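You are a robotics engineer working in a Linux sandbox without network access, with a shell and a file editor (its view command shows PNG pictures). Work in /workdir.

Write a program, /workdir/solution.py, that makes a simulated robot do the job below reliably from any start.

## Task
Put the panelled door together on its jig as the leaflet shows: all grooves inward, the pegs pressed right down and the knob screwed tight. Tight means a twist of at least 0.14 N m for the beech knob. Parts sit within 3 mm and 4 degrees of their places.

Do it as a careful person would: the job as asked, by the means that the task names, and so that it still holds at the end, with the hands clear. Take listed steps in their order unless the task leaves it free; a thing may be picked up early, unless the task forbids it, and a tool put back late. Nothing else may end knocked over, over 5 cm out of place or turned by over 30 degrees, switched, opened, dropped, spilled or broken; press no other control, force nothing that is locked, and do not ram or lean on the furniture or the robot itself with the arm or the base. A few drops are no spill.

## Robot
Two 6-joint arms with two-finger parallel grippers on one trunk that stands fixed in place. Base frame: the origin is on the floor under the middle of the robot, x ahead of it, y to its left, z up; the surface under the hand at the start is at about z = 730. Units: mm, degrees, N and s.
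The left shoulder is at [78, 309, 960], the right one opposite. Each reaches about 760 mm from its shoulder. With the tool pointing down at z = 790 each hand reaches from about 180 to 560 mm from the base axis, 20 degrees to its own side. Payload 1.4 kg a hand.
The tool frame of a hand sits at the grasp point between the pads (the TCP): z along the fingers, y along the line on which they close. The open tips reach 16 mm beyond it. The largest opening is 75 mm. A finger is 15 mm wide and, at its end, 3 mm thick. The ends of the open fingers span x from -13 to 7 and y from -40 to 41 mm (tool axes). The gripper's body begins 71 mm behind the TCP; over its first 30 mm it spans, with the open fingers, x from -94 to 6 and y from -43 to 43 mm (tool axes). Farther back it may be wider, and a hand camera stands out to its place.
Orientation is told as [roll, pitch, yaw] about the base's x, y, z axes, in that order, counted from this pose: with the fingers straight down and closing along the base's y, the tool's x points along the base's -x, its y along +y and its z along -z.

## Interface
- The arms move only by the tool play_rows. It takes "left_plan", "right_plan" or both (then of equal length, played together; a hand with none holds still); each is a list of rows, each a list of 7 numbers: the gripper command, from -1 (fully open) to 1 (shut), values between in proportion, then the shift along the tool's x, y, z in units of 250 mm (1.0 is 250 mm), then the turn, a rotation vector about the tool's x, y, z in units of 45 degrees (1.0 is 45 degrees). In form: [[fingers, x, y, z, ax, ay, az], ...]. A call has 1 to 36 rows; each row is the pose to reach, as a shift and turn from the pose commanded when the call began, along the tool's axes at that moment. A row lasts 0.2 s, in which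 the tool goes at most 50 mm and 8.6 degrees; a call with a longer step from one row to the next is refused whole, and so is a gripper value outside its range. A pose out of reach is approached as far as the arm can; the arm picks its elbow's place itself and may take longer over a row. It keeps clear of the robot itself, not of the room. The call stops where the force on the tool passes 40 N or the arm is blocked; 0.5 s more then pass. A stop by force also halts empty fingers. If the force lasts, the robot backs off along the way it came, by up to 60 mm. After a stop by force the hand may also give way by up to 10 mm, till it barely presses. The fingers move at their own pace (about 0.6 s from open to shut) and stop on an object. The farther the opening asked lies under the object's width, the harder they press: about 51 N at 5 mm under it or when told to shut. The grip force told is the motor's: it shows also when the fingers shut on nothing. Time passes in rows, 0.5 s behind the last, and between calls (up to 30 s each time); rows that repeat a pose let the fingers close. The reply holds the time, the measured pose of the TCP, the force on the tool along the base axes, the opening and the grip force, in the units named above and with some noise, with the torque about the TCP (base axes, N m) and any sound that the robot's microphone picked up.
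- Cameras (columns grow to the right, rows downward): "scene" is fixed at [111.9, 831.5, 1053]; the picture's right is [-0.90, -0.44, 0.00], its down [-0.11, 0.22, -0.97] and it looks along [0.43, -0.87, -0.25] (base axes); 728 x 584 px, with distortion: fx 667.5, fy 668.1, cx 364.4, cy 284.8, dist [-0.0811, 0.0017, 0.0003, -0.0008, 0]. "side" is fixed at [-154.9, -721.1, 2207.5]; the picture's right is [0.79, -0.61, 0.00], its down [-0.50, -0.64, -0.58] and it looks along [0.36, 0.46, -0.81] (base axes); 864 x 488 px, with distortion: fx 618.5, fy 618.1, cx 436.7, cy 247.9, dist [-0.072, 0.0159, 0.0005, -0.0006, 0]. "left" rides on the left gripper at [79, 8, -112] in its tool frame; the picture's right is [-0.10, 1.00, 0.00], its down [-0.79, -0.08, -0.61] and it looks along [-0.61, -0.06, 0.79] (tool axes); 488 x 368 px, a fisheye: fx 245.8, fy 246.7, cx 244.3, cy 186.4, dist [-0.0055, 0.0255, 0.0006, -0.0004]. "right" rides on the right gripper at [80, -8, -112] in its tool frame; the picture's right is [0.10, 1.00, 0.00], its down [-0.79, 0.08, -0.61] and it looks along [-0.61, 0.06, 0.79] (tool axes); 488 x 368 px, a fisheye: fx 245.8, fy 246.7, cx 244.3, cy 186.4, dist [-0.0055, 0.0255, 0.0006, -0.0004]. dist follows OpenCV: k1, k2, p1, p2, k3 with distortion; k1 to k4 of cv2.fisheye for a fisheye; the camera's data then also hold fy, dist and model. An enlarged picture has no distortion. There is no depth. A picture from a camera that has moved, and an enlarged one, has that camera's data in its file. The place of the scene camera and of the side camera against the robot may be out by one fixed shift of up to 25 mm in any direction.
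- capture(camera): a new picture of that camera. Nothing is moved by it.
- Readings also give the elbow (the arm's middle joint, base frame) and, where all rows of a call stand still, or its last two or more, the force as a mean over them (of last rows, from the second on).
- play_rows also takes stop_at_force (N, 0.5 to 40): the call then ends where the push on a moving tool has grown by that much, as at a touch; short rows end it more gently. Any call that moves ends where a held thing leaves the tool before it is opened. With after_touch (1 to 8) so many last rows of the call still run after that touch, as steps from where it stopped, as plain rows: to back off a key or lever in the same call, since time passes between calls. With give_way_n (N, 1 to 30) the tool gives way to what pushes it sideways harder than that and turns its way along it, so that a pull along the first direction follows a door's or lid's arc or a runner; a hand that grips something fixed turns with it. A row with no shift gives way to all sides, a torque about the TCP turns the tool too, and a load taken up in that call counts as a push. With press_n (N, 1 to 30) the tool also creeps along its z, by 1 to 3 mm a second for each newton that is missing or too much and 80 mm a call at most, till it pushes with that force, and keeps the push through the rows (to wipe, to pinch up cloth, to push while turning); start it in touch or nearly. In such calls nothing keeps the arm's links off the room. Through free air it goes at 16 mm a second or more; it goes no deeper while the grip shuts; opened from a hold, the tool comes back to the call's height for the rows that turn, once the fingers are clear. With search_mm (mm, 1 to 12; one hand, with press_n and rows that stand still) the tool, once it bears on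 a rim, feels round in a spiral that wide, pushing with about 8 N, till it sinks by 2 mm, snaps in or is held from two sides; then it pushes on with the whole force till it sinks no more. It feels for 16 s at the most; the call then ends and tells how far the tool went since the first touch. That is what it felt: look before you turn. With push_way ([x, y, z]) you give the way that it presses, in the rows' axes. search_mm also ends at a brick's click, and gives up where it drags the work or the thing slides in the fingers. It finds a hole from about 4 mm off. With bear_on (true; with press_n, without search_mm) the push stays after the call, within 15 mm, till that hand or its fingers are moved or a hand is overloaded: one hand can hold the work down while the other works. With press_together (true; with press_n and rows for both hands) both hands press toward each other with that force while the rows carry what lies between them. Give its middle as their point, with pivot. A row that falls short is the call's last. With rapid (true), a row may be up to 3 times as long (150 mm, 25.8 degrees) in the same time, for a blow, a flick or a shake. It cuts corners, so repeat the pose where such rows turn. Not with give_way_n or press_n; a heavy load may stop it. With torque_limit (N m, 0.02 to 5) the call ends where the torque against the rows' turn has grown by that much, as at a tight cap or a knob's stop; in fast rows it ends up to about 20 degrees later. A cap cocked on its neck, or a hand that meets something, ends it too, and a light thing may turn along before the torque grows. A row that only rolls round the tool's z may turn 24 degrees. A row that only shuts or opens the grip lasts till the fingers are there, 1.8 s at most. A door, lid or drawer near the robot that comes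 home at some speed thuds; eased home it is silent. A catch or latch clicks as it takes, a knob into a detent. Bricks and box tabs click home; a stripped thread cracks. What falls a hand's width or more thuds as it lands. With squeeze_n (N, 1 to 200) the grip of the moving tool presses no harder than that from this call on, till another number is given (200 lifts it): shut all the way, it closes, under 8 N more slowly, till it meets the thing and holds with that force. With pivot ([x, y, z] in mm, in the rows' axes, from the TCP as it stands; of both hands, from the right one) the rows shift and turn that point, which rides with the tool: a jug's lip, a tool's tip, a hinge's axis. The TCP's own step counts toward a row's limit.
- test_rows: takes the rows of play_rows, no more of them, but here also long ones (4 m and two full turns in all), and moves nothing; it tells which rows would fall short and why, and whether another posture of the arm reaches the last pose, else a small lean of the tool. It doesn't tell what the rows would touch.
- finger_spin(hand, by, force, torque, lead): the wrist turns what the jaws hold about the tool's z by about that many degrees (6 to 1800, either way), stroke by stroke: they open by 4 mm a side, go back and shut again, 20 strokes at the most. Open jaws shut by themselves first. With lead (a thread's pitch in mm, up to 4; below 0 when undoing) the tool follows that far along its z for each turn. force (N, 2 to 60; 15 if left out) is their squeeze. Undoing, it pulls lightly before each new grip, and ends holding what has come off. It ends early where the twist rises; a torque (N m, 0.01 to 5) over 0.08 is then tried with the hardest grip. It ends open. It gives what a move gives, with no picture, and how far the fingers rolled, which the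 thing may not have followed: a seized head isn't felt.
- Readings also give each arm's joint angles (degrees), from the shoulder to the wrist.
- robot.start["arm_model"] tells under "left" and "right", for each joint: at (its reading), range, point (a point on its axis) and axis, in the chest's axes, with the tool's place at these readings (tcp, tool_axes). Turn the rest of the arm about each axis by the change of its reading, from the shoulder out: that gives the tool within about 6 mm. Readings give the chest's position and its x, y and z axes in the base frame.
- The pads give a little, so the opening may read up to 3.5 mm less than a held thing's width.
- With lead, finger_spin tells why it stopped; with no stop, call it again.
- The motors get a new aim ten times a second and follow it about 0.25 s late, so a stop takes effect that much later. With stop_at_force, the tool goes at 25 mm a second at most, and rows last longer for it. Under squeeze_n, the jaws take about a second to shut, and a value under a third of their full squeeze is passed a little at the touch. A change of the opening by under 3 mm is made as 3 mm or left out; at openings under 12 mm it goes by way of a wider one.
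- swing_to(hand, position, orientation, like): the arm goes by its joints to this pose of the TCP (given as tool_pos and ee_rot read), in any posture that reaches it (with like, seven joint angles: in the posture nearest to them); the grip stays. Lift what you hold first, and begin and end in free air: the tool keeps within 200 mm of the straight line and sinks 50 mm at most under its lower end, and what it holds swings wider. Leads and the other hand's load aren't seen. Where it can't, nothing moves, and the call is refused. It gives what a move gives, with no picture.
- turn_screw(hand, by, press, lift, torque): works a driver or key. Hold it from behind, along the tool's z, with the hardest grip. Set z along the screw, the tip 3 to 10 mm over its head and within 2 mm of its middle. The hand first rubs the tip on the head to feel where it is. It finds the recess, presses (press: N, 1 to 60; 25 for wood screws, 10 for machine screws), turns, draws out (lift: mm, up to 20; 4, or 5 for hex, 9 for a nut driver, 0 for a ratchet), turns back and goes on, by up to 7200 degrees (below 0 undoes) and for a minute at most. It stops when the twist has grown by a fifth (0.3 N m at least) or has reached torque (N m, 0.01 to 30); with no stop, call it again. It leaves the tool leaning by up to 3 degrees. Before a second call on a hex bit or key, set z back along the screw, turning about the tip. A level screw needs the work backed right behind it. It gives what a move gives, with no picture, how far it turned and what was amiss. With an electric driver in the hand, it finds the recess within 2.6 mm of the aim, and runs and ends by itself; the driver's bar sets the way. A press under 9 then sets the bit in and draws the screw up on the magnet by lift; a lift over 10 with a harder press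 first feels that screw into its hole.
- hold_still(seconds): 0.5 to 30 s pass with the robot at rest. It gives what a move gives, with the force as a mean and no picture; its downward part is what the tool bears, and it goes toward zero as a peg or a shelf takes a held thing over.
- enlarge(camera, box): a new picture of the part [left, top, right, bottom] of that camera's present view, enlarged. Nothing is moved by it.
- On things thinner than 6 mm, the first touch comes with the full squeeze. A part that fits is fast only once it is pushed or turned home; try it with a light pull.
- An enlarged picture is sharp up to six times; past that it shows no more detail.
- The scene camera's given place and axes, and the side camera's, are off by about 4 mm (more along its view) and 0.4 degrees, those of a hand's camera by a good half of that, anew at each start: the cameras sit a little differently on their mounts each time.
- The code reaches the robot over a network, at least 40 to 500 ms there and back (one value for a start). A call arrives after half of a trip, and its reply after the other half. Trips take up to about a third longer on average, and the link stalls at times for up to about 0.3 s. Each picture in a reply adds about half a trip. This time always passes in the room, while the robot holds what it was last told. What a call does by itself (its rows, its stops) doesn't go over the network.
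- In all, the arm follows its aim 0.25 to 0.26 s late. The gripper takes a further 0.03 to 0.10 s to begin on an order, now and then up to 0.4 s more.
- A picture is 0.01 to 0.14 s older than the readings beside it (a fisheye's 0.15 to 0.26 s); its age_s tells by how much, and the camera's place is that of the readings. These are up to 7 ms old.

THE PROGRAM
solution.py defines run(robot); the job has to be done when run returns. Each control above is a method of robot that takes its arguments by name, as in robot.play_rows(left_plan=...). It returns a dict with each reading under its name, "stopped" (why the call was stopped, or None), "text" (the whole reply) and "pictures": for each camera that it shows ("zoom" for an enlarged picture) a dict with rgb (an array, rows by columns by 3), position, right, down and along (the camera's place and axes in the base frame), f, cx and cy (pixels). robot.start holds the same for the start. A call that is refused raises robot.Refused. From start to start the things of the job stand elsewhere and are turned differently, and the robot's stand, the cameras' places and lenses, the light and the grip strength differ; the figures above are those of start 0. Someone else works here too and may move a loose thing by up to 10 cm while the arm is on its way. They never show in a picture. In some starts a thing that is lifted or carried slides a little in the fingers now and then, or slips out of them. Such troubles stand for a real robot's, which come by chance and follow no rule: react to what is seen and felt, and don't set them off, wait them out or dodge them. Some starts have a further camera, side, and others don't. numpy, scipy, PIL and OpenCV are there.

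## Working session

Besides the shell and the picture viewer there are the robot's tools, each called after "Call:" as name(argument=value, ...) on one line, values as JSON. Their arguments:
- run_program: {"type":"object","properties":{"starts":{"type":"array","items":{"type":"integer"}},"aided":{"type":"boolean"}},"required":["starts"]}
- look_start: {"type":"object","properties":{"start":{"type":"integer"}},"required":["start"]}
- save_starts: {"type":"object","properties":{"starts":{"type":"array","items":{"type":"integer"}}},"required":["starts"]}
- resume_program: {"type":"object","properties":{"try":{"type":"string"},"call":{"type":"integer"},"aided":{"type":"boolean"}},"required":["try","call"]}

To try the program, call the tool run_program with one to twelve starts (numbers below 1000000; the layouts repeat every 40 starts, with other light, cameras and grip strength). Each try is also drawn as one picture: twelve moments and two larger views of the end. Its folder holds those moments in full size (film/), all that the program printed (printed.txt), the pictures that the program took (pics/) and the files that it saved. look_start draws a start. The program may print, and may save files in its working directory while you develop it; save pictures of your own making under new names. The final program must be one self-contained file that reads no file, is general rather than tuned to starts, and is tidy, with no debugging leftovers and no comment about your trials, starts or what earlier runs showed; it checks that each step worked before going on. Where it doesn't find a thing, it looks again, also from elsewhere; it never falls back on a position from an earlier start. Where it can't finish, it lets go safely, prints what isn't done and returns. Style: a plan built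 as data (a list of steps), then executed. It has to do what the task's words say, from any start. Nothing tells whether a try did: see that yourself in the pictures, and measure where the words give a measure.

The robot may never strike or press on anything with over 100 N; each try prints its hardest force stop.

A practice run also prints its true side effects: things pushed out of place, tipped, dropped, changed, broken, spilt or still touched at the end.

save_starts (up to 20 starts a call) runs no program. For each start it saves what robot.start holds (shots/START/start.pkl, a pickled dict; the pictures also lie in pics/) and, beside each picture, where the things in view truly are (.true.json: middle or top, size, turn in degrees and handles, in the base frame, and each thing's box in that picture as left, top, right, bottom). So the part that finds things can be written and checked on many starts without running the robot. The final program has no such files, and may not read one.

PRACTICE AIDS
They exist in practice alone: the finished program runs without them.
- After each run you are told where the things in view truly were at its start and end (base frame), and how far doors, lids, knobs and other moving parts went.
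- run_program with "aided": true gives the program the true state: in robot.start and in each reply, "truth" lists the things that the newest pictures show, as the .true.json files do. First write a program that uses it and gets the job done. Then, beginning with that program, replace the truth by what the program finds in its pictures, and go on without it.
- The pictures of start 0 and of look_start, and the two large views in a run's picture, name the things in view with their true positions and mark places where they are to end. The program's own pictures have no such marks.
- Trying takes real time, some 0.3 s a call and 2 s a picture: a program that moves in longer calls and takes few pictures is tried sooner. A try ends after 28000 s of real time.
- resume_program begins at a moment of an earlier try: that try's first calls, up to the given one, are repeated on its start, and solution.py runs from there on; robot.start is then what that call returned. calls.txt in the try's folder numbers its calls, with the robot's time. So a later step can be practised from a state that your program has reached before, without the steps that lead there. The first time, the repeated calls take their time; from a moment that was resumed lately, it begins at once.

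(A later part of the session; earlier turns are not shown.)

```bash
cd /workdir/dev/src; cat 3_vision.py 6_grasp.py
```

```text
# ------------------------------------------------------------------ pictures

class View:
    """One picture with its lens, and the part of it that the hand's own gripper leaves free."""

    def __init__(self, picture):
        self.rgb = picture["rgb"]
        self.size = np.array(self.rgb.shape[1::-1])
        self.f = np.array([picture["f"], picture.get("fy", picture["f"])])
        self.centre = np.array([picture["cx"], picture["cy"]])
        self.fisheye = picture.get("model") == "fisheye"
        self.dist = np.array(picture.get("dist", [0, 0, 0, 0]), float)
        u, _, v = np.linalg.svd(np.array([picture["right"], picture["down"], picture["along"]], float).T)
        self.given = pose(picture["position"])
        self.given[:3, :3] = u @ v
        self.wood = self.rgb.astype(np.float32) @ np.float32([0.9, 0.3, -0.45])
        self.free = np.ones(self.rgb.shape[:2], np.uint8)
        self.camera, self.contrast = self.given, 20.0

    def bend(self, angle):
        a2, k = angle * angle, self.dist
        return 1 + a2 * (k[0] + a2 * (k[1] + a2 * (k[2] + a2 * k[3])))

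    def project(self, points):
        if self.fisheye:
            r = np.hypot(points[:, 0], points[:, 1]) + 1e-9
            angle = np.arctan2(r, points[:, 2])
            scale = angle * self.bend(angle) / r
        else:
            scale = 1 / np.maximum(points[:, 2], 1.0)
            scale *= 1 + self.dist[0] * np.minimum((points[:, :2] ** 2).sum(1) * scale ** 2, 1.5)
        return points[:, :2] * scale[:, None] * self.f + self.centre

    def rays(self, pixels):
        u = (pixels - self.centre) / self.f
        if not self.fisheye:
            return unit(np.c_[u, np.ones(len(u))])
        angle = r = np.hypot(*u.T) + 1e-9
        for _ in range(5):
            angle = r / self.bend(angle)
        return np.c_[u * (np.sin(angle) / r)[:, None], np.cos(angle)]

    def shows(self, points, margin=4, masked=True):
        """Pixels of points in the camera's frame, and which of them are in sight."""
        px = self.project(points)
        ok = (points[:, 2] > 0.42 * np.linalg.norm(points, axis=1)) & ((px > margin) & (px < self.size - 1 - margin)).all(1)
        if masked:
            ok[ok] = self.free[px[ok, 1].round().astype(int), px[ok, 0].round().astype(int)] > 0
        return px, ok

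    def hide_gripper(self, mount, gap):
        slabs = [np.r_[a, b] for sign in (-1, 1) for c in [finger_corners(gap, sign)] for a, b in zip(c, c[1:])]
        slabs += [np.array(list(itertools.product((-94, 8), (y, y + 23), (-59, -100)))) for y in (-46, -23, 0, 23)]
        for corners in slabs:
            hull = cv2.convexHull(self.project(apply(inv(mount), corners)).clip(-5000, 5000).round().astype(np.int32))
            cv2.fillConvexPoly(self.free, hull, 0)
        self.free = cv2.erode(self.free, np.ones((3, 3), np.uint8), iterations=int(2 + self.f[0] / 130))

    def sample(self, image, pixels):
        p = pixels.astype(np.float32)
        return cv2.remap(image, p[..., 0], p[..., 1], cv2.INTER_CUBIC, borderMode=cv2.BORDER_REPLICATE)

    def edge_profiles(self, pixels, normals, reach):
        """Steps along each normal, and by how many percent the picture gets lighter across each step."""
        steps = np.arange(-reach - 1.25, reach + 1.3, 0.5)
        along = np.c_[normals[:, 1], -normals[:, 0]]
        line = pixels[:, None] + steps[:, None] * normals[:, None]
        level = sum(self.sample(self.wood, line + k * along[:, None]) for k in (-1.3, 0, 1.3)) / 3
        return (steps[3:] + steps[:-3]) / 2, (level[:, 3:] - level[:, :-3]) * 100 / (level.mean(1, keepdims=True).clip(0) + 15)


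def plan_map(views, grid, screens, board=None):
    """The pictures laid on a level grid of points: 1 where it is light, -1 where dark, 0 where unseen.

    Where the board's points are given, light means lighter than the board nearby, which holds in a shadow too.
    """
    total, weight = np.zeros(grid.shape[:2], np.float32), np.full(grid.shape[:2], 1e-9, np.float32)
    for view in views:
        local = apply(inv(view.camera), grid.reshape(-1, 3))
        px, ok = view.shows(local)
        steep = (view.camera[2, 3] - grid[0, 0, 2]) / np.linalg.norm(local, axis=1)
        ok &= steep > (0 if board is None else 0.7)
        ok[ok] = cast(screens, view.camera[:3, 3], unit(local[ok]) @ view.camera[:3, :3].T)[2] < 0
        if ok.sum() > 500:
            seen = ok.reshape(total.shape)
            level = np.maximum(view.sample(view.wood, px.clip(-1e4, 1e4).reshape(*total.shape, 2)), 0) + 5
            if board is None:
                dark, light = np.percentile(level[seen], (8, 95))
                signed = 4 * (level - dark) / max(light - dark, 0.6 * dark) - 2
            else:
                ground = np.where(seen, cv2.blur(level, (3, 3)), np.float32(999)) * board
                signed = (np.log(level / (cv2.morphologyEx(ground, cv2.MORPH_OPEN, np.ones((35, 35))) + 1)) - 0.5) / 0.25 * board
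            w = seen * steep.reshape(total.shape) ** 10
            total += w * signed.clip(-1, 1)
            weight += w
    return total / weight


def level_grid(xs, ys, z, step):
    x, y = np.meshgrid(np.arange(*xs, step), np.arange(*ys, step), indexing="ij")
    return np.dstack([x, y, np.full(x.shape, float(z))])


def footprint(shape, T, grid, grow=0.0):
    """Which grid points lie under the shape at pose T."""
    p = apply(inv(T), grid.reshape(-1, 3))[:, None, :2]
    inside = (p > shape.boxes[:, :2, 0] - grow) & (p < shape.boxes[:, :2, 1] + grow)
    return inside.all(2).any(1).reshape(grid.shape[:2])


def best_match(image, grid, radius, yaws, zones):
    """The score and pose at which a pattern fits the plan map best.

    zones(patch, T) gives, for the pattern at pose T, pairs of a sign (1 for light) and the patch's points in that zone.
    """
    step = grid[1, 0, 0] - grid[0, 0, 0]
    half = step * math.ceil(radius / step)
    patch = level_grid((-half, half + 1), (-half, half + 1), 0, step)
    found = []
    for yaw in yaws:
        pattern = zones(patch, flat(0, 0, yaw))
        kernel = sum(sign * zone / zone.sum() for sign, zone in pattern) / len(pattern)
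        score = cv2.filter2D(image, -1, kernel.astype(np.float32), borderType=cv2.BORDER_CONSTANT)
        i, j = np.unravel_index(score.argmax(), score.shape)
        found.append((score[i, j], flat(*grid[i, j, :2], yaw)))
    return max(found, key=lambda match: match[0])


def board_zones(patch, T):
    """Light table beside the board, dark between its ends, the light stile and fence, the dark work area."""
    x, y, _ = apply(inv(T), patch).transpose(2, 0, 1)
    y = np.abs(y)
    return [(1, (np.abs(x) < 150) & (y > 405) & (y < 445)), (-1, (np.abs(x) < 170) & (y > 330) & (y < 398)),
            (1, (x > 178) & (x < 210) & (y < 400)), (1, (x > 50) & (x < 100) & (y < 170)),
            (-1, (x > -170) & (x < 45) & (y < 170)), (-1, (x > 0) & (x < 45) & (y < 170)),
            (-1, (x > 40) & (x < 170) & (y > 176) & (y < 205))]


def part_zones(shape):
    """A light footprint within a dark rim."""
    return lambda patch, T: [(1, footprint(shape, T, patch)),
                             (-1, footprint(shape, T, patch, 10) & ~footprint(shape, T, patch, 2))]


def box_hits(boxes, origin, ways):
    """For each ray and box the distance to it (inf for a miss) and the axis of the face that is hit."""
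    t = (boxes - origin[:, None]) / np.where(np.abs(ways) < 1e-9, 1e-9, ways)[:, None, :, None]
    near, far = np.minimum(t[..., 0], t[..., 1]), np.maximum(t[..., 0], t[..., 1]).min(2)
    enter = near.max(2)
    return np.where((enter < far) & (enter > 0), enter, np.inf), near.argmax(2)


def cast(things, origin, ways, skip=None):
    """Distance, tone and index of what each ray meets first; beyond the board lies the light table.

    With skip, that thing is left out and the holes count too: this gives the background of its outline.
    """
    depth, tone, which = np.full(len(ways), np.inf), np.full(len(ways), TOP), np.full(len(ways), -1)
    for k, thing in enumerate(things):
        if k == skip:
            continue
        back = inv(thing.pose())
        start, local = apply(back, origin), ways @ back[:3, :3].T
        i = np.nonzero(box_hits(thing.shape.bounds[None], start, local)[0][:, 0] < depth)[0]
        reach, axis = box_hits(thing.shape.boxes, start, local[i])
        box, row = reach.argmin(1), np.arange(len(i))
        nearer = reach[row, box] < depth[i]
        i, box, row = i[nearer], box[nearer], row[nearer]
        depth[i], which[i] = reach[row, box], k
        tone[i] = thing.shape.tones[box, (axis[row, box] == 2).astype(int)]
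        for *middle, radius in thing.shape.holes if skip is not None else ():
            tone[i[np.linalg.norm(start + local[i] * depth[i, None] - middle, axis=1) < radius + 1.5]] = UNSURE
    return depth, tone, which


class Edges:
    """Edge points of one body in one view, with picture normals that point from dark to light.

    Sharp points lie right against the dark; the others have a side face of unknown brightness beside them.
    """

    def __init__(self, view, body, points, normals, sharp):
        self.view, self.body, self.points, self.normals, self.sharp = view, body, points, normals, sharp
        self.found = self.strength = None

    def linearise(self):
        """Pixels, their change along the normals for a twist of the body, and pixels per mm."""
        world = apply(self.body.pose(), self.points)
        local = apply(inv(self.view.camera), world)
        px = self.view.project(local)
        slope = np.stack([((self.view.project(local + 0.01 * axis) - px) * self.normals).sum(1) / 0.01
                          for axis in self.view.camera[:3, :3]], 1)
        return px, np.c_[slope, np.cross(world, slope)], np.linalg.norm(slope, axis=1)

    def search(self, reach):
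        px = self.view.project(apply(inv(self.view.camera) @ self.body.pose(), self.points))
        steps, rise = self.view.edge_profiles(px, self.normals, reach)
        k = (rise * np.exp(-0.4 * (steps / reach) ** 2))[:, 1:-1].argmax(1) + 1
        before, peak, after = (rise[np.arange(len(k)), k + d] for d in (-1, 0, 1))
        offset = 0.25 * (before - after) / np.minimum(before - 2 * peak + after, -1e-6)
        self.found = (px * self.normals).sum(1) + steps[k] + offset.clip(-0.5, 0.5)
        self.strength = np.where(np.abs(offset) < 0.5, peak, 0)


def picture_normals(view, local, ways):
    along = unit(view.project(local + 0.1 * ways) - view.project(local))
    return np.c_[-along[:, 1], along[:, 0]]


def seen_at(view, things, pixels, skip=None):
    return cast(things, view.camera[:3, 3], view.rays(pixels) @ view.camera[:3, :3].T, skip)[:2]


def box_edges(view, things, wanted):
    """The edges of the wanted things where the camera should see a light top against something darker."""
    pieces = []
    for k, thing in enumerate(things):
        if thing in wanted and not thing.shape.round:
            T = inv(view.camera) @ thing.pose()
            local = apply(T, thing.shape.edges)
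            px, ok = view.shows(local)
            normals = picture_normals(view, local[ok], thing.shape.edge_ways[ok] @ T[:3, :3].T)
            pieces.append((np.full(ok.sum(), k), thing.shape.edges[ok], np.linalg.norm(local[ok], axis=1), normals, px[ok]))
    if not pieces:
        return []
    owner, points, distance, normals, px = map(np.concatenate, zip(*pieces))
    (depth0, tone0), (depth1, tone1) = (seen_at(view, things, px + offset * normals) for offset in (-0.04, 0.04))
    on_edge = np.minimum(np.abs(depth0 - distance), np.abs(depth1 - distance)) < 1.2
    dark, light = np.minimum(tone0, tone1), np.maximum(tone0, tone1)
    normals *= np.sign(tone1 - tone0)[:, None]
    i = np.nonzero(on_edge & (dark >= 0) & (dark < TOP) & (light == TOP))[0]
    below, above = (seen_at(view, things, px[i] + offset * normals[i])[1] for offset in (-2.5, 2.5))
    sharp = np.zeros(len(owner), bool)
    sharp[i] = (below == DARK) & (dark[i] == DARK)
    i = i[(above == TOP) & (below != TOP)]
    return [Edges(view, things[k], points[j], normals[j], sharp[j]) for k in np.unique(owner[i]) for j in [i[owner[i] == k]]]


def marked_edges(view, things, body, points, ways, outward, tone, skip=None, masked=True):
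    """Outline points of something of this tone that show against the opposite tone."""
    T = inv(view.camera) @ body.pose()
    local = apply(T, points)
    px, ok = view.shows(local, masked=masked)
    normals = picture_normals(view, local, ways @ T[:3, :3].T)
    normals *= np.sign(((view.project(local + 0.1 * outward @ T[:3, :3].T) - px) * normals).sum(1))[:, None]
    for offset in (0.3, 3.0):
        depth, behind = seen_at(view, things, px + offset * normals, skip)
        ok &= (behind == TOP - tone) & (depth > np.linalg.norm(local, axis=1) - 1.5 * offset - 1)
    return [Edges(view, body, points[ok], normals[ok] * (1 if tone == DARK else -1), ok[ok])] if ok.any() else []


def round_outline(shape, eye):
    """Points, directions and outward normals of the outline of a turned part seen from eye."""
    axis = unit(np.array([0, 0, shape.height / 2]) - eye)
    a = unit(np.cross(axis, (0.6, 0.8, 0.01)))
    rays = shape.skin - eye
    plane = np.c_[rays @ a, rays @ np.cross(axis, a)] / (rays @ axis)[:, None]
    loop = shape.skin[cv2.convexHull((plane * 1000).astype(np.float32), returnPoints=False).ravel()]
    ways = np.roll(loop, -1, 0) - loop
    run = np.r_[0, np.cumsum(np.linalg.norm(ways, axis=1))]
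    at = np.arange(0, run[-1], 2.0)
    k = np.searchsorted(run, at, "right") - 1
    at, k = (v[(loop[k, 2] > shape.waist) == (loop[k, 2] + ways[k, 2] > shape.waist)] for v in (at, k))
    points = loop[k] + unit(ways[k]) * (at - run[k])[:, None]
    outward = unit(np.cross(ways[k], points - eye))
    return points, unit(ways[k]), outward * np.sign((outward * (points - loop.mean(0))).sum(1))[:, None]


def expected_edges(view, things, wanted):
    edges = box_edges(view, things, wanted)
    for k, thing in enumerate(things):
        if thing in wanted and thing.shape.round:
            outline = round_outline(thing.shape, apply(inv(thing.pose()), view.camera[:3, 3]))
            lit = (outline[2][:, 2] < 0.1) | (thing.hand is None) | (thing.shape.tone == DARK)    # the hand shades the top
            edges += marked_edges(view, things, thing, *(v[lit] for v in outline), thing.shape.tone, skip=k)
        elif thing in wanted and thing.shape.holes:
            points = np.concatenate([ring(r, z, 16, x, y) for x, y, z, r in thing.shape.holes])
            outward = np.tile(ring(1, 0), (len(thing.shape.holes), 1))
            edges += marked_edges(view, things, thing, points, np.cross((0, 0, 1), outward), outward, DARK)
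    return edges


def finger_edges(view, things, hand):
    points, ways, outward = [], [], []
    for sign, (line, out) in itertools.product((-1, 1), zip(FINGER_OUTLINES, (-1, 1))):
        ends = np.array(line, float) * (1, sign, 1)
        points.append(np.linspace(*ends, 8))
        ways.append(np.tile(unit(ends[1] - ends[0]), (8, 1)))
        outward.append(np.tile((0, sign * out, 0), (8, 1)))
    return marked_edges(view, things, hand, *map(np.concatenate, (points, ways, outward)), DARK, masked=False)



# ------------------------------------------------------------------ choosing a grasp

PAD = np.array([1.0, 0.0, 9.0])    # the middle of the pads' contact with a part, in the tool frame
# Things that are held by a round part: its diameter, and the fingertips' height over the thing's bottom.
ROUND_GRIPS = {"peg": (10, 24), "knob": (30, 13), "knob stile": (6, 21.5)}
FIRM_STROKE = 30
TILTS = (0, -8, 8, -16, 16, -24, 24, -32, -40)


def lowest_tip(T, gap):
    return min(apply(T, finger_corners(gap, sign).reshape(-1, 3))[:, 2].min() for sign in (-1, 1))


def cheapest(options, size=2):
    """The tuple with the lowest cost at its head."""
    return min(options, key=lambda option: option[0], default=(math.inf,) + (None,) * (size - 1))


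class Grasp:
    """One way for an arm to hold a thing: fingers across its width, so far along it, the hand tilted along it."""

    def __init__(self, arm, thing, flip, offset, tilt):
        self.arm, self.thing, self.offset, self.tilt, self.round = arm, thing, offset, tilt, thing.kind in ROUND_GRIPS
        self.width, self.level = ROUND_GRIPS.get(thing.kind, (thing.shape.width, 3.5))
        self.gap, self.rise = min(75.0, self.width + 20), thing.shape.height + 12 - self.level
        G = flat(offset, 0, flip) @ pose(turn=(0, tilt, 0)) @ TOOL_DOWN @ pose(-PAD)
        self.hold = moved(G, z=self.level - lowest_tip(G, 0))
        self.awkward = (tilt / 14) ** 2 + (0 if self.round else (offset / (0.2 * thing.shape.length)) ** 2)
        leans = () if self.round else (3, 6, 9) if "panel" in thing.kind else (4, 8, 12, 20, 24)
        self.leans = [sign * lean for lean in leans for sign in (1, -1)]
        self.slip = np.array((0.3, 0.1, 0.6, 0.4, 1.0, 1.0) if self.round else (1.0, 0.1, 0.6, 0.3, 1.5, 0.2))

    @staticmethod
    def options(arms, thing):
        shape = thing.shape
        flips, offsets = range(0, shape.period, 180), [k * shape.length / 10 for k in (0, -1, 1, -2, 2)]
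        if thing.kind in ROUND_GRIPS:
            flips, offsets = range(0, shape.period, 15), [0 if shape.round else STUD]
        return [Grasp(arm, thing, *choice) for arm in arms for choice in itertools.product(flips, offsets, TILTS)]

    def tool(self, T, lean=0.0):
        """The tool's pose for the thing at T. A leaning hand reaches farther, and tips the thing as it grips."""
        if not lean:
            return T @ self.hold
        G = pose((0, 0, 10), (lean, 0, 0)) @ moved(self.hold, z=-10)
        return T @ G @ pose((0, 0, (2 - lowest_tip(G, self.width + 8)) / G[2, 2]))

    def strain(self, stations, things, gap, lean=0.0):
        """The cost of having the thing at these poses, and those poses, turned as suits best if the thing allows."""
        shape, best = self.thing.shape, (math.inf, None)
        turned = [[T @ flat(0, 0, turn) for T in stations] for turn in range(0, 360, shape.period)]
        for cost, poses in sorted(((max(self.arm.stretch(self.tool(T, lean)) for T in poses), poses) for poses in turned), key=lambda o: o[0]):
            if cost < best[0]:
                room = min(self.arm.clearance(self.tool(T, lean), gap, things) for T in poses)
                cost += 6 * any(self.arm.hidden(self.tool(T, lean), T[:3, 3]) for T in poses)
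                best = cheapest([best, (cost + max(0, 7 - room) / 3 if room > 1 else math.inf, poses)])
        return best

    def pick_cost(self, things):
        """The cost of taking the thing where it lies, its pose for that, and the hand's lean and gap."""
        for ways in ([(0, 0, self.gap)], [(4, 0, self.width + 12)], [(20 + abs(lean) / 2, lean, self.width + 12) for lean in self.leans]):
            best = cheapest([(self.awkward + extra + cost, poses[0], lean, gap) for extra, lean, gap in ways
                             for cost, poses in [self.strain([self.thing.T], things, gap, lean)] if poses], 4)
            if best[0] < math.inf:
                break
        return best

    def work_cost(self, stations, things):
        if self.thing.kind == "knob" and self.tilt:
            return math.inf, None
        cost, poses = self.strain(stations, things, self.width + 5)
        return self.awkward + cost, poses


def free_places(arm, thing, things):
    """Poses on the board where the thing could lie with room around it."""
    outline = thing.shape.edges[::3]
    for x, y in itertools.product(range(-150, 150, 30), range(-330, 331, 55)):
        for yaw in range(0, thing.shape.period, 45):
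            points = apply(flat(x, y, yaw), outline)
            if (np.abs(points[:, :2]) < (171, 395)).all() and arm.room(points, np.zeros(len(points)), things) > 14:
                yield flat(x, y, yaw)


def in_the_way(thing, T):
    """Whether a thing lying at T reaches into the area in which the door is put together."""
    x, y, _ = apply(T, thing.shape.edges).T
    return ((x < 90) & (np.abs(y) < 174)).any()


def plan_grasp(arms, thing, stations):
    """The best grasp of the thing on its way to the stations: cost, grasp, and the place for a regrasp or None."""
    things = arms[0].obstacles(thing)
    grasps = Grasp.options(arms, thing)
    picks = [(g.pick_cost(things)[0], g) for g in grasps]
    works = [(g.work_cost(stations, things)[0], g) for g in grasps]
    best = cheapest([(pick + work, g, None) for (pick, g), (work, _) in zip(picks, works) if pick < 20], 3)
    if best[0] > (19 if thing.kind == "peg" else 9):
        picks, works = ([o for arm in arms for o in sorted((o for o in options if o[1].arm is arm and o[0] < math.inf), key=lambda o: o[0])[:6]]
                        for options in (picks, works))
        for T in free_places(arms[0], thing, things):
            cost = 7 + (np.linalg.norm(T[:2, 3] - thing.T[:2, 3]) + np.linalg.norm(T[:2, 3] - stations[0][:2, 3])) / 300
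            if cost + cheapest(picks)[0] + cheapest(works)[0] < best[0]:
                down, grasp = cheapest([(c + g.strain([T], things, g.gap)[0], g) for c, g in picks if cost + c + cheapest(works)[0] < best[0]])
                up = [c + g.awkward + g.strain([T], things, g.gap)[0] for c, g in works if cost + down + c < best[0]]
                best = cheapest([best, (cost + down + min(up, default=math.inf), grasp, T)])
    return best


def plan_push(arms, thing, y, goal):
    """The best way to push a thing along x to its goal with shut fingers at y: cost, arm, the tool's pose at first touch."""
    things, (points, _), options = arms[0].obstacles(thing), hand_points(0), []
    way = goal[0, 3] - thing.T[0, 3]
    for arm, yaw, tilt, lean in itertools.product(arms, (-90, 90), TILTS[:7], (0, -10, 10, -20, 20)):
        T = pose(turn=(0, lean, 0)) @ flat(0, 0, yaw) @ pose(turn=(0, tilt, 0)) @ TOOL_DOWN @ pose(-PAD)
        T = moved(T, apply(thing.T, thing.shape.edges)[:, 0].min() - 25, y, 4 - lowest_tip(T, 0))
        cost = (tilt / 14) ** 2 + (lean / 8) ** 2
        if cost < cheapest(options)[0] and arm.reach(moved(T, 25 + way)) is not None:
            for _ in range(4):
                T = moved(T, distances(thing.shape, thing.T, apply(T, points)).min())
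            cost += max(arm.stretch(moved(T, x)) for x in (-7, way + 2))
            room = min(arm.clearance(moved(T, x), 0, things) for x in (-7, way))
            options.append((cost + max(0, 7 - room) / 3 if room > 1 else math.inf, arm, T))
    return cheapest(options, 3)


def plan_spin(arms, knob):
    """The best way to turn the knob clockwise in strokes: cost, grasp, the yaw at which a stroke begins, and its angle.

    Last comes the yaw at which a short firm stroke begins: there the pads close along x, and can push the stile too.
    """
    things, options = arms[0].obstacles(knob), []
    for arm in arms:
        grasp = Grasp(arm, knob, 0, 0, 0)
        tools = {yaw: grasp.tool(flat(*knob.T[:2, 3], yaw, 18)) for yaw in range(0, 360, 15)}
        costs = {yaw: arm.stretch(T) if arm.clearance(T, grasp.gap, things) > 2 else math.inf for yaw, T in tools.items()}
        for first, sweep in itertools.product(tools, (150, 120, 90, 60)):
            rolls = [arm.joints_for(tools[(first - a) % 360]) for a in (0, sweep)]
            cost = max(costs[(first - a) % 360] for a in range(0, sweep + 1, 15))
            if cost < math.inf and abs(rolls[0][5] - rolls[1][5]) < sweep + 40:
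                askew, firm = min((abs(wrap(first - a - FIRM_STROKE / 2 - 90, 180)), a) for a in range(0, sweep - FIRM_STROKE + 1, 15))
                options.append((cost + 300 / sweep + askew / 8, grasp, first, sweep, first - firm))
    if not options:
        raise Trouble("no hand can turn the knob")
    return cheapest(options)
```

```bash
cd /workdir/dev/src; cat 4_filter.py; cat ../replay.py ../dbg.py
```

```text
# ------------------------------------------------------------------ what is known of the world

LYING = (1, 1, 0, 0, 0, 1)    # how a thing that lies flat can move
JOINT_TYPICAL = np.array([10, 30, 85, 65, 90, 0], float)
# Spread of each joint's error in degrees: offset, gain, sag, slow drift and play.
JOINT_ERRORS = np.array([[2.2] * 6, [0.5] * 6, [0, 0.6, 0.6, 0.6, 0.3, 0], [0.12] * 6, [0.04, 0.04, 0.04, 0.08, 0.08, 0.1]])


def point_rows(twists, point):
    """How a point moves with each of these twists about the origin."""
    return twists[:3] + np.cross(twists[3:].T, point).T


class Frame:
    """A pose that the filter estimates."""

    def __init__(self, T):
        self.T, self.index = T, None

    def pose(self):
        return self.T

    def shift(self, d):
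        self.T = self.T @ pose(d[:3], d[3:])


class Thing(Frame):
    """A part or a fixture. While a hand holds it, T is its pose in that hand's tool frame."""

    def __init__(self, kind, T):
        super().__init__(T)
        self.kind, self.shape = kind, SHAPES[kind]
        self.hand = self.goal = None
        self.fixed = self.lost = False

    def pose(self):
        return self.T if self.hand is None else self.hand.pose() @ self.T

    def jacobian(self, size):
        A = np.zeros((6, size)) if self.hand is None else self.hand.jacobian(size)
        A[:, self.index] += adjoint(self.pose())
        return A


class ArmModel:
    """Where an arm's tool and camera truly are, given its joint readings."""

    def __init__(self, world, side, tool, camera):
        self.world, self.side = world, side
        self.shoulder = pose((60, 300 * side, 960))
        self.root = world.add(Frame(self.shoulder), [8] * 3 + [0.15] * 3)
        self.mount = world.add(Frame(inv(tool) @ camera), [2.0] * 3 + [0.25] * 3)
        self.errors, self.index = np.zeros_like(JOINT_ERRORS), None
        world.add(self, JOINT_ERRORS.ravel())
        self.q, self.gap, self.tool = inverse(side, moved(TOOL_DOWN, 400, 300 * side, 850)), 75.0, None
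        rows = point_rows(self.jacobian(len(world.P)), self.pose()[:3, 3])
        rows[:, world.base.index] = 0
        world.measure(rows, np.zeros(3), 2.5)    # mid-reach the fingertips are near their readings, whatever the angles' errors
        self.q, self.tool = inverse(side, tool), None

    def shift(self, d):
        self.errors = self.errors + d.reshape(-1, 6)
        self.tool = None

    def basis(self, q):
        T, points, axes = chain(self.side, q)
        lever = np.cross(apply(T, (-44, 0, -110)) - points, (0, 0, -1))
        sag = (lever * axes).sum(1) / 300 - (0, 1.2, 0.8, 0, 0, 0)
        return np.array([np.ones(6), (q - JOINT_TYPICAL) / 100, sag, np.ones(6), np.ones(6)])

    def stand(self):
        return self.world.base.T @ self.root.T @ inv(self.shoulder)

    def joint_errors(self, q):
        return (self.errors * self.basis(q)).sum(0)

    def pose_at(self, q):
        return self.stand() @ forward(self.side, q + self.joint_errors(q))

    def pose(self):
        if self.tool is None:
            self.tool = self.pose_at(self.q)
        return self.tool

    def camera(self):
        return self.pose() @ self.mount.T

    def joints_for(self, T):
        """The joint readings at which the tool is truly at T, or None."""
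        q = inverse(self.side, inv(self.stand()) @ T)
        return None if q is None else q - self.joint_errors(q - self.errors[0])

    def jacobian(self, size):
        A, stand, basis = np.zeros((6, size)), self.stand(), self.basis(self.q)
        _, points, axes = chain(self.side, self.q + (self.errors * basis).sum(0))
        axes = axes @ stand[:3, :3].T * RAD
        twists = np.c_[np.cross(apply(stand, points), axes), axes].T
        A[:, self.index] = np.tile(twists, len(basis)) * basis.ravel()
        A[:, self.world.base.index] = adjoint(self.world.base.T)
        A[:, self.root.index] = adjoint(self.world.base.T @ self.root.T)
        return A

    def camera_jacobian(self, size):
        A = self.jacobian(size)
        A[:, self.mount.index] += adjoint(self.camera())
        return A

    def set_reading(self, tool):
        q = inverse(self.side, tool)
        if q is not None:
            travel = np.abs(q - self.q).sum()
            for row, length in ((3, 80.0), (4, 1.0)):
                keep = math.exp(-travel / length)
                self.errors[row] *= keep
                self.world.blur(self.index[6 * row:6 * row + 6], JOINT_ERRORS[row] * math.sqrt(1 - keep ** 2), keep)
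            self.q, self.tool = q, None


class World:
    """A Kalman filter over the robot's stand, the arms' errors and the poses of all things."""

    def __init__(self):
        self.blocks, self.things, self.P = [], [], np.zeros((0, 0))
        self.random = np.random.default_rng(0)
        self.base = self.add(Frame(np.eye(4)), [15, 15, 3, 0.05, 0.05, 1.5])
        self.board, self.jig = self.add_thing("board", np.eye(4), 0), self.add_thing("jig", np.eye(4), 0)
        self.board.fixed = self.jig.fixed = True
        self.base.shape = SHAPES["pedestal"]

    def add(self, item, sigma):
        size, sigma = len(self.P), np.asarray(sigma, float)
        item.index = np.arange(size, size + len(sigma))
        self.P = np.pad(self.P, (0, len(sigma)))
        self.P[item.index, item.index] = sigma ** 2
        self.blocks.append(item)
        return item

    def add_thing(self, kind, T, sigma):
        self.things.append(self.add(Thing(kind, T), np.multiply(sigma, LYING)))
        return self.things[-1]

    def blur(self, index, sigma, keep=1.0):
        self.P[index] *= keep
        self.P[:, index] *= keep
        self.P[index, index] += np.asarray(sigma, float) ** 2

    def put(self, thing, T, sigma, hand=None):
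        """Start a thing's estimate afresh at T."""
        thing.hand, thing.lost = hand, False
        thing.T = T if hand is None else inv(hand.pose()) @ T
        self.blur(thing.index, sigma, 0.0)

    def let_fall(self, thing):
        """A held thing has left the fingers: it lies about there if it was down already, else it is lost."""
        T = thing.pose()
        self.put(thing, flat(T[0, 3], T[1, 3], yaw_of(T)), np.multiply(4, LYING))
        thing.lost = T[2, 3] > 5

    def attach(self, thing, hand, turn):
        """From now on the thing rides with this hand; its frame is turned by turn, which leaves its looks the same."""
        size, T = len(self.P), thing.pose() @ turn
        F = np.eye(size)
        F[thing.index] = np.linalg.solve(adjoint(T), thing.jacobian(size) - hand.jacobian(size))
        thing.hand, thing.T, self.P = hand, inv(hand.pose()) @ T, F @ self.P @ F.T

    def disturb(self, thing, mm):
        """A lying thing may have been pushed by about this much."""
        self.blur(thing.index, np.multiply((mm, mm, 0, 0, 0, min(mm * 100 / thing.shape.length, 2 * mm)), LYING))

    def shift(self, d):
        for item in self.blocks:
            item.shift(d[item.index])

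    def measure(self, rows, misses, sigma):
        gain = self.P @ rows.T @ np.linalg.inv(rows @ self.P @ rows.T + sigma ** 2 * np.eye(len(rows)))
        self.shift(gain @ misses)
        self.P = self.P - gain @ rows @ self.P

    def rests_at(self, thing, z):
        """Take in that the thing's bottom was felt to be at this height."""
        place = thing.pose()[:3, 3]
        self.measure(point_rows(thing.jacobian(len(self.P)), place)[2:], [z - place[2]], 0.3)

    def known(self):
        return [thing for thing in self.things if not thing.lost]

    def align(self, edges, A, P):
        """Search widely for the twist A x that lays these edges on the picture; give x and what is left of P."""
        lever = np.array([1, 1, 1, 200, 200, 200])[:, None]
        variance, axes = np.linalg.eigh((lever * A) @ P @ (lever * A).T)
        change = P @ (lever * A).T @ axes / np.sqrt(variance.clip(1e-6))    # of x, for one sigma along each axis
        lines = [e.linearise() for e in edges]
        J = np.concatenate([line[1] for line in lines]) @ A @ change
        width = np.percentile(np.linalg.norm(J, axis=1), 80)
        if width < 0.7:
            return np.zeros(len(P)), P
        reach = round(min(3.5 * width + 2, 45))
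        rise = np.concatenate([e.view.edge_profiles(line[0], e.normals, reach)[1] for e, line in zip(edges, lines)])
        rise = (rise / max(np.percentile(rise.max(1), 60), 5)).clip(0, 1) ** 2
        keep = self.random.permutation(len(J))[:350]
        J, rise, best = J[keep], rise[keep], np.zeros((1, 6))
        for jitter in (1.1, 0.5, 0.25, 0.12, 0.06, 0.03):
            blur = max(0.4 * jitter * width, 0.6)
            wide = cv2.dilate(rise, np.ones((1, 2 * int(2 * blur) + 1), np.uint8))
            wide = np.pad(cv2.GaussianBlur(wide, (0, 1), 2 * blur), ((0, 0), (1, 1)))
            trials = np.r_[best, best[np.arange(1500) % len(best)] + jitter * self.random.normal(size=(1500, 6))]
            column = (2 * (trials @ J.T + reach) + 1.5).clip(0, wide.shape[1] - 1).astype(int)
            score = wide[np.arange(len(J)), column].sum(1) * 40 / (len(J) + 20) - 0.25 * (trials ** 2).sum(1)
            best = trials[np.argsort(-score)[:40]]
        return change @ best[0], P - change @ change.T

    def normal_equations(self, arm, edges, scale):
        """Information and gradient of the robust edge fit."""
        size = len(self.P)
        eye, H, b = arm.camera_jacobian(size), np.zeros((size, size)), np.zeros(size)
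        for e in edges:
            px, J, per_mm = e.linearise()
            miss = (px * e.normals).sum(1) - e.found
            noise = np.hypot(0.3, 0.25 * per_mm) * np.where(e.sharp, 1, 2.5)
            weight = (e.strength / e.view.contrast).clip(0, 1) ** 2 / (1 + (miss / (scale * noise)) ** 2) ** 2
            weight /= noise ** 2 * (2 + len(miss) / 25)
            A = e.body.jacobian(size) - eye
            H += A.T @ (J.T @ (J * weight[:, None])) @ A
            b += A.T @ (J.T @ (weight * miss))
        return H, b

    def fit(self, arm, views, offset=(0, 0)):
        """Take in one look of an arm's camera. The search starts offset by so many mm. Gives each thing's agreement."""
        size, things, wide = len(self.P), self.known(), views[0]
        for view in views:
            view.free[:] = 1
            view.hide_gripper(arm.mount.T, arm.gap)

        def gather(view):
            fingers = finger_edges(view, things, arm) if arm.gap > 74 else []
            return expected_edges(view, things + [self.base], things), fingers

        def advance(step):
            self.shift(step)
            total[:] += step
            for view in views:
                view.camera = arm.camera()

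        total, P = np.zeros(size), self.P
        A = arm.camera_jacobian(size)[:2]
        advance(P @ A.T @ np.linalg.solve(A @ P @ A.T, offset))
        edges, fingers = gather(wide)
        groups = [([e for e in edges if e.body.hand is None], self.board)] + [([e], e.body) for e in fingers + edges]
        for group, body in groups:
            if sum(len(e.points) for e in group) >= 8:
                step, P = self.align(group, body.jacobian(size) - arm.camera_jacobian(size), P)
                advance(step)
        H = np.zeros((size, size))
        for used, reach, scales in ((views[:1], 4, (6, 4, 3)), (views, 3, (4, 3, 2.5)), (views, 2, (2.5, 2.5))):
            edges = [e for view in used for e in sum(gather(view), [])]
            for e in edges:
                e.search(round(max(reach, 0.6 * reach * e.view.f[0] / wide.f[0])))
            for view in used:
                view.contrast = max(6, 0.5 * np.percentile(np.concatenate([[0]] + [e.strength for e in edges if e.view is view]), 70))
            for scale in scales:
                H, b = self.normal_equations(arm, edges, scale)
                advance(self.P @ np.linalg.solve(np.eye(size) + H @ self.P, H @ total - b) - total)
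        P = self.P @ np.linalg.inv(np.eye(size) + H @ self.P)
        self.P = (P + P.T) / 2
        return {thing: Agreement([e for e in edges if e.body is thing]) for thing in self.things}

    def first_fit(self, arm, views):
        """Fit an arm's first look, searching from several offsets. Tells whether the jig was recognised."""
        before, results = self.save(), []
        for offset in itertools.product((0, -30, 30), (0, -40, 40)):
            fits = self.fit(arm, views, offset)
            results.append((sum(fit.hits - 0.5 * fit.count for fit in fits.values()), offset))
            self.restore(before)
        fits = self.fit(arm, views, max(results)[1])
        found = fits[self.jig].count > 30 and fits[self.jig].share > 0.8 and fits[self.board].hits > 35
        if not found:
            self.restore(before)
        return found

    def take_in(self, arm, views):
        """Fit a look; things that don't fit where they were get a wider search, or are given up as lost."""
        before = self.save()
        fits = self.fit(arm, views)
        doubtful = [t for t, fit in fits.items() if fit.poor and not t.fixed and t.hand is None]
        if doubtful:
            found = {t: self.settle(t, views, t.T, 4) for t in doubtful}
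            self.restore(before)
            for thing, (fit, T) in found.items():
                if fit.good and fit.hits > fits[thing].hits:
                    self.put(thing, T, np.multiply(1.5, LYING))
                elif fits[thing].share < 0.3 and fits[thing].count > 40:
                    thing.lost = True
            fits = self.fit(arm, views)
        return fits

    def save(self):
        return self.P.copy(), [dict(vars(item)) for item in self.blocks]

    def restore(self, saved):
        self.P = saved[0].copy()
        for item, fields in zip(self.blocks, saved[1]):
            vars(item).update(fields)

    def settle(self, thing, views, T, sigma):
        """Try a lying thing near pose T in views whose cameras are known; gives the agreement and the pose."""
        trial = Thing(thing.kind, T)
        things = [t for t in self.known() if t is not thing] + [trial]
        for spread in (sigma, 1.0):
            edges = [e for view in views for e in expected_edges(view, things + [self.base], [trial])]
            if edges:
                prior = np.diag(np.multiply((spread, spread, 0, 0, 0, spread * 100 / max(trial.shape.length, 100)), LYING) ** 2)
                trial.shift(self.align(edges, adjoint(trial.T), prior)[0])
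        for e in edges:
            e.search(3)
        return Agreement(edges), trial.T

    def find_board(self, views):
        """A first guess at the board: a dark rectangle on the light table."""
        grid = level_grid((160, 800), (-650, 650), 750, 5)
        _, T = best_match(plan_map(views, grid, [self.base]), grid, 480, range(-20, 21, 2), board_zones)
        self.base.T = inv(moved(T, z=750))

    def find_lost(self, views):
        """Search these views for the things that are lost, the largest first."""
        grid = level_grid((-200, 200), (-430, 430), 15, 2)
        image = plan_map(views, grid, [self.base], footprint(self.board.shape, flat(0, 0), grid, -6))
        for thing in 2 * sorted(self.things, key=lambda t: (t.lost, -t.shape.length * t.shape.width)):
            if thing.lost and thing.kind != "peg":
                yaws = [0] if thing.shape.round else range(0, 180, 5)
                untried, results = np.ones(image.shape, bool), []
                for _ in range(3):
                    score, T = best_match(image * untried, grid, thing.shape.length / 2 + 20, yaws, part_zones(thing.shape))
                    if score > 0.38:
                        untried &= ~footprint(thing.shape, T, grid)
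                        results += [self.settle(thing, views, T @ flat(0, 0, turn), 4) for turn in range(0, thing.shape.period, 180)]
                results = [(fit, T) for fit, T in results if fit.good and fit.sides > 2 + (thing.shape.length < 300)]
                if results:
                    self.put(thing, max(results, key=lambda r: r[0].share)[1], np.multiply(1.5, LYING))
            if not thing.lost and thing is not self.board and thing.hand is None:
                image[footprint(thing.shape, thing.T, grid, 3)] = -0.3


class Agreement:
    """How well a thing's expected edges were found: in all, and on the worst of the sides in sight."""

    def __init__(self, edges):
        hits, side = [np.zeros(0, bool)], [np.zeros(0, int)]
        for e in edges:
            px, J, per_mm = e.linearise()
            near = np.abs((px * e.normals).sum(1) - e.found) < np.where(e.sharp, 0.5, 2.0) + 0.7 * per_mm
            x, y = (J[:, :3] @ e.body.pose()[:3, :2]).T
            hits.append(near & (e.strength > 0.35 * e.view.contrast))
            side.append(np.where(np.abs(x) > np.abs(y), x > 0, 2 + (y > 0)))
        hits, side = np.concatenate(hits), np.concatenate(side)
        shares = [hits[side == k].mean() for k in range(4) if (side == k).sum() >= 5]
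        self.count, self.hits, self.sides = len(hits), hits.sum(), len(shares)
        self.share = self.hits / max(self.count, 1)
        self.worst = min(shares, default=self.share)
        self.good = self.count >= 15 and self.share > 0.7 and self.worst > (0.35 if self.share < 0.85 else 0.2)
        self.poor = self.count >= 25 and (self.share < 0.6 or self.worst < 0.2)

"""Offline: views and readings of a logged run."""
import glob,os,json,pickle
from harness import *
from PIL import Image
def looks(run):
    """{call number of the capture: (arm name, last reply, [views])}"""
    log=pickle.load(open(f'/workdir/runs/{run}/log.pkl','rb'))
    fs=sorted([f for f in glob.glob(f'/workdir/runs/{run}/pics/*.json') if not os.path.basename(f).startswith('000') and not f.endswith('true.json')],key=lambda f:int(os.path.basename(f).split('_')[0]))
    caps=[];last=None
    for n,k,kw,r in log:
        if 'left_tool_pos' in r: last=r
        if k in('capture','enlarge'): caps.append((n,k,kw['camera'],last))
    out={}
    for f,(n,k,a,r) in zip(fs[len(fs)-len(caps):],caps):
        if k=='capture': cur=out[n]=(a,r,[f])
        else: cur[2].append(f)
    return out
def view(f):
    j=json.load(open(f));j['rgb']=np.array(Image.open(f[:-5]+'.png').convert('RGB'));return View(j)
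def at(job,L,n):
    a,r,fs=L[n];arm=job.arms[a=='right'];arm.note(r);arm.views=[view(f) for f in fs];return arm
import numpy as np, cv2
from PIL import Image
import core
def overlay(world,arm,views,k=1.5):
    out=[]
    for v in views:
        im=cv2.resize(v.rgb,None,fx=k,fy=k,interpolation=cv2.INTER_CUBIC)
        for e in world.edges:
            if e.view is not v: continue
            px,J,pm=e.linearise();r=(px*e.normals).sum(1)-e.found
            for p,a,s,m in zip(px,r,e.strength,pm):
                q=np.round((p+.5)*k-.5).astype(int);ok=abs(a)<.4+.4*m and s>.5*v.contrast
                im[max(q[1],0):q[1]+2,max(q[0],0):q[0]+2]=(0,255,0) if ok else (255,0,0)
        out.append(im)
    H=max(i.shape[0] for i in out)
    return np.hstack([np.pad(i,((0,H-i.shape[0]),(0,0),(0,0))) for i in out])
def save(im,f): Image.fromarray(im).save(f)
LAYOUT=[('hinge stile',69,0,90),('knob stile',147,0,90),('end rail',62,222,0),('end rail',62,362,0),('middle rail',62,292,0),('long muntin',-76,290,90),('short muntin',-138,270,90),('long panel',128,-285,90),('long panel',41,-285,90),('short panel',-48,-232,90),('short panel',-48,-349,90),('knob',-128,-372,0)]
import json,glob,os
def pic(f):
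    p=json.load(open(f[:-4]+'.json'));p['rgb']=np.array(Image.open(f).convert('RGB'));return p
def looks(run):
    out=[]
    for f in sorted(glob.glob(f'/workdir/runs/{run}/pics/*.png'),key=lambda f:int(os.path.basename(f).split('_')[0])):
        n,c=os.path.basename(f)[:-4].split('_')[:2]
        if int(n)==0: continue
        if c=='zoom': out[-1][2].append(f)
        else: out.append((int(n),c,[f]))
    return out
```

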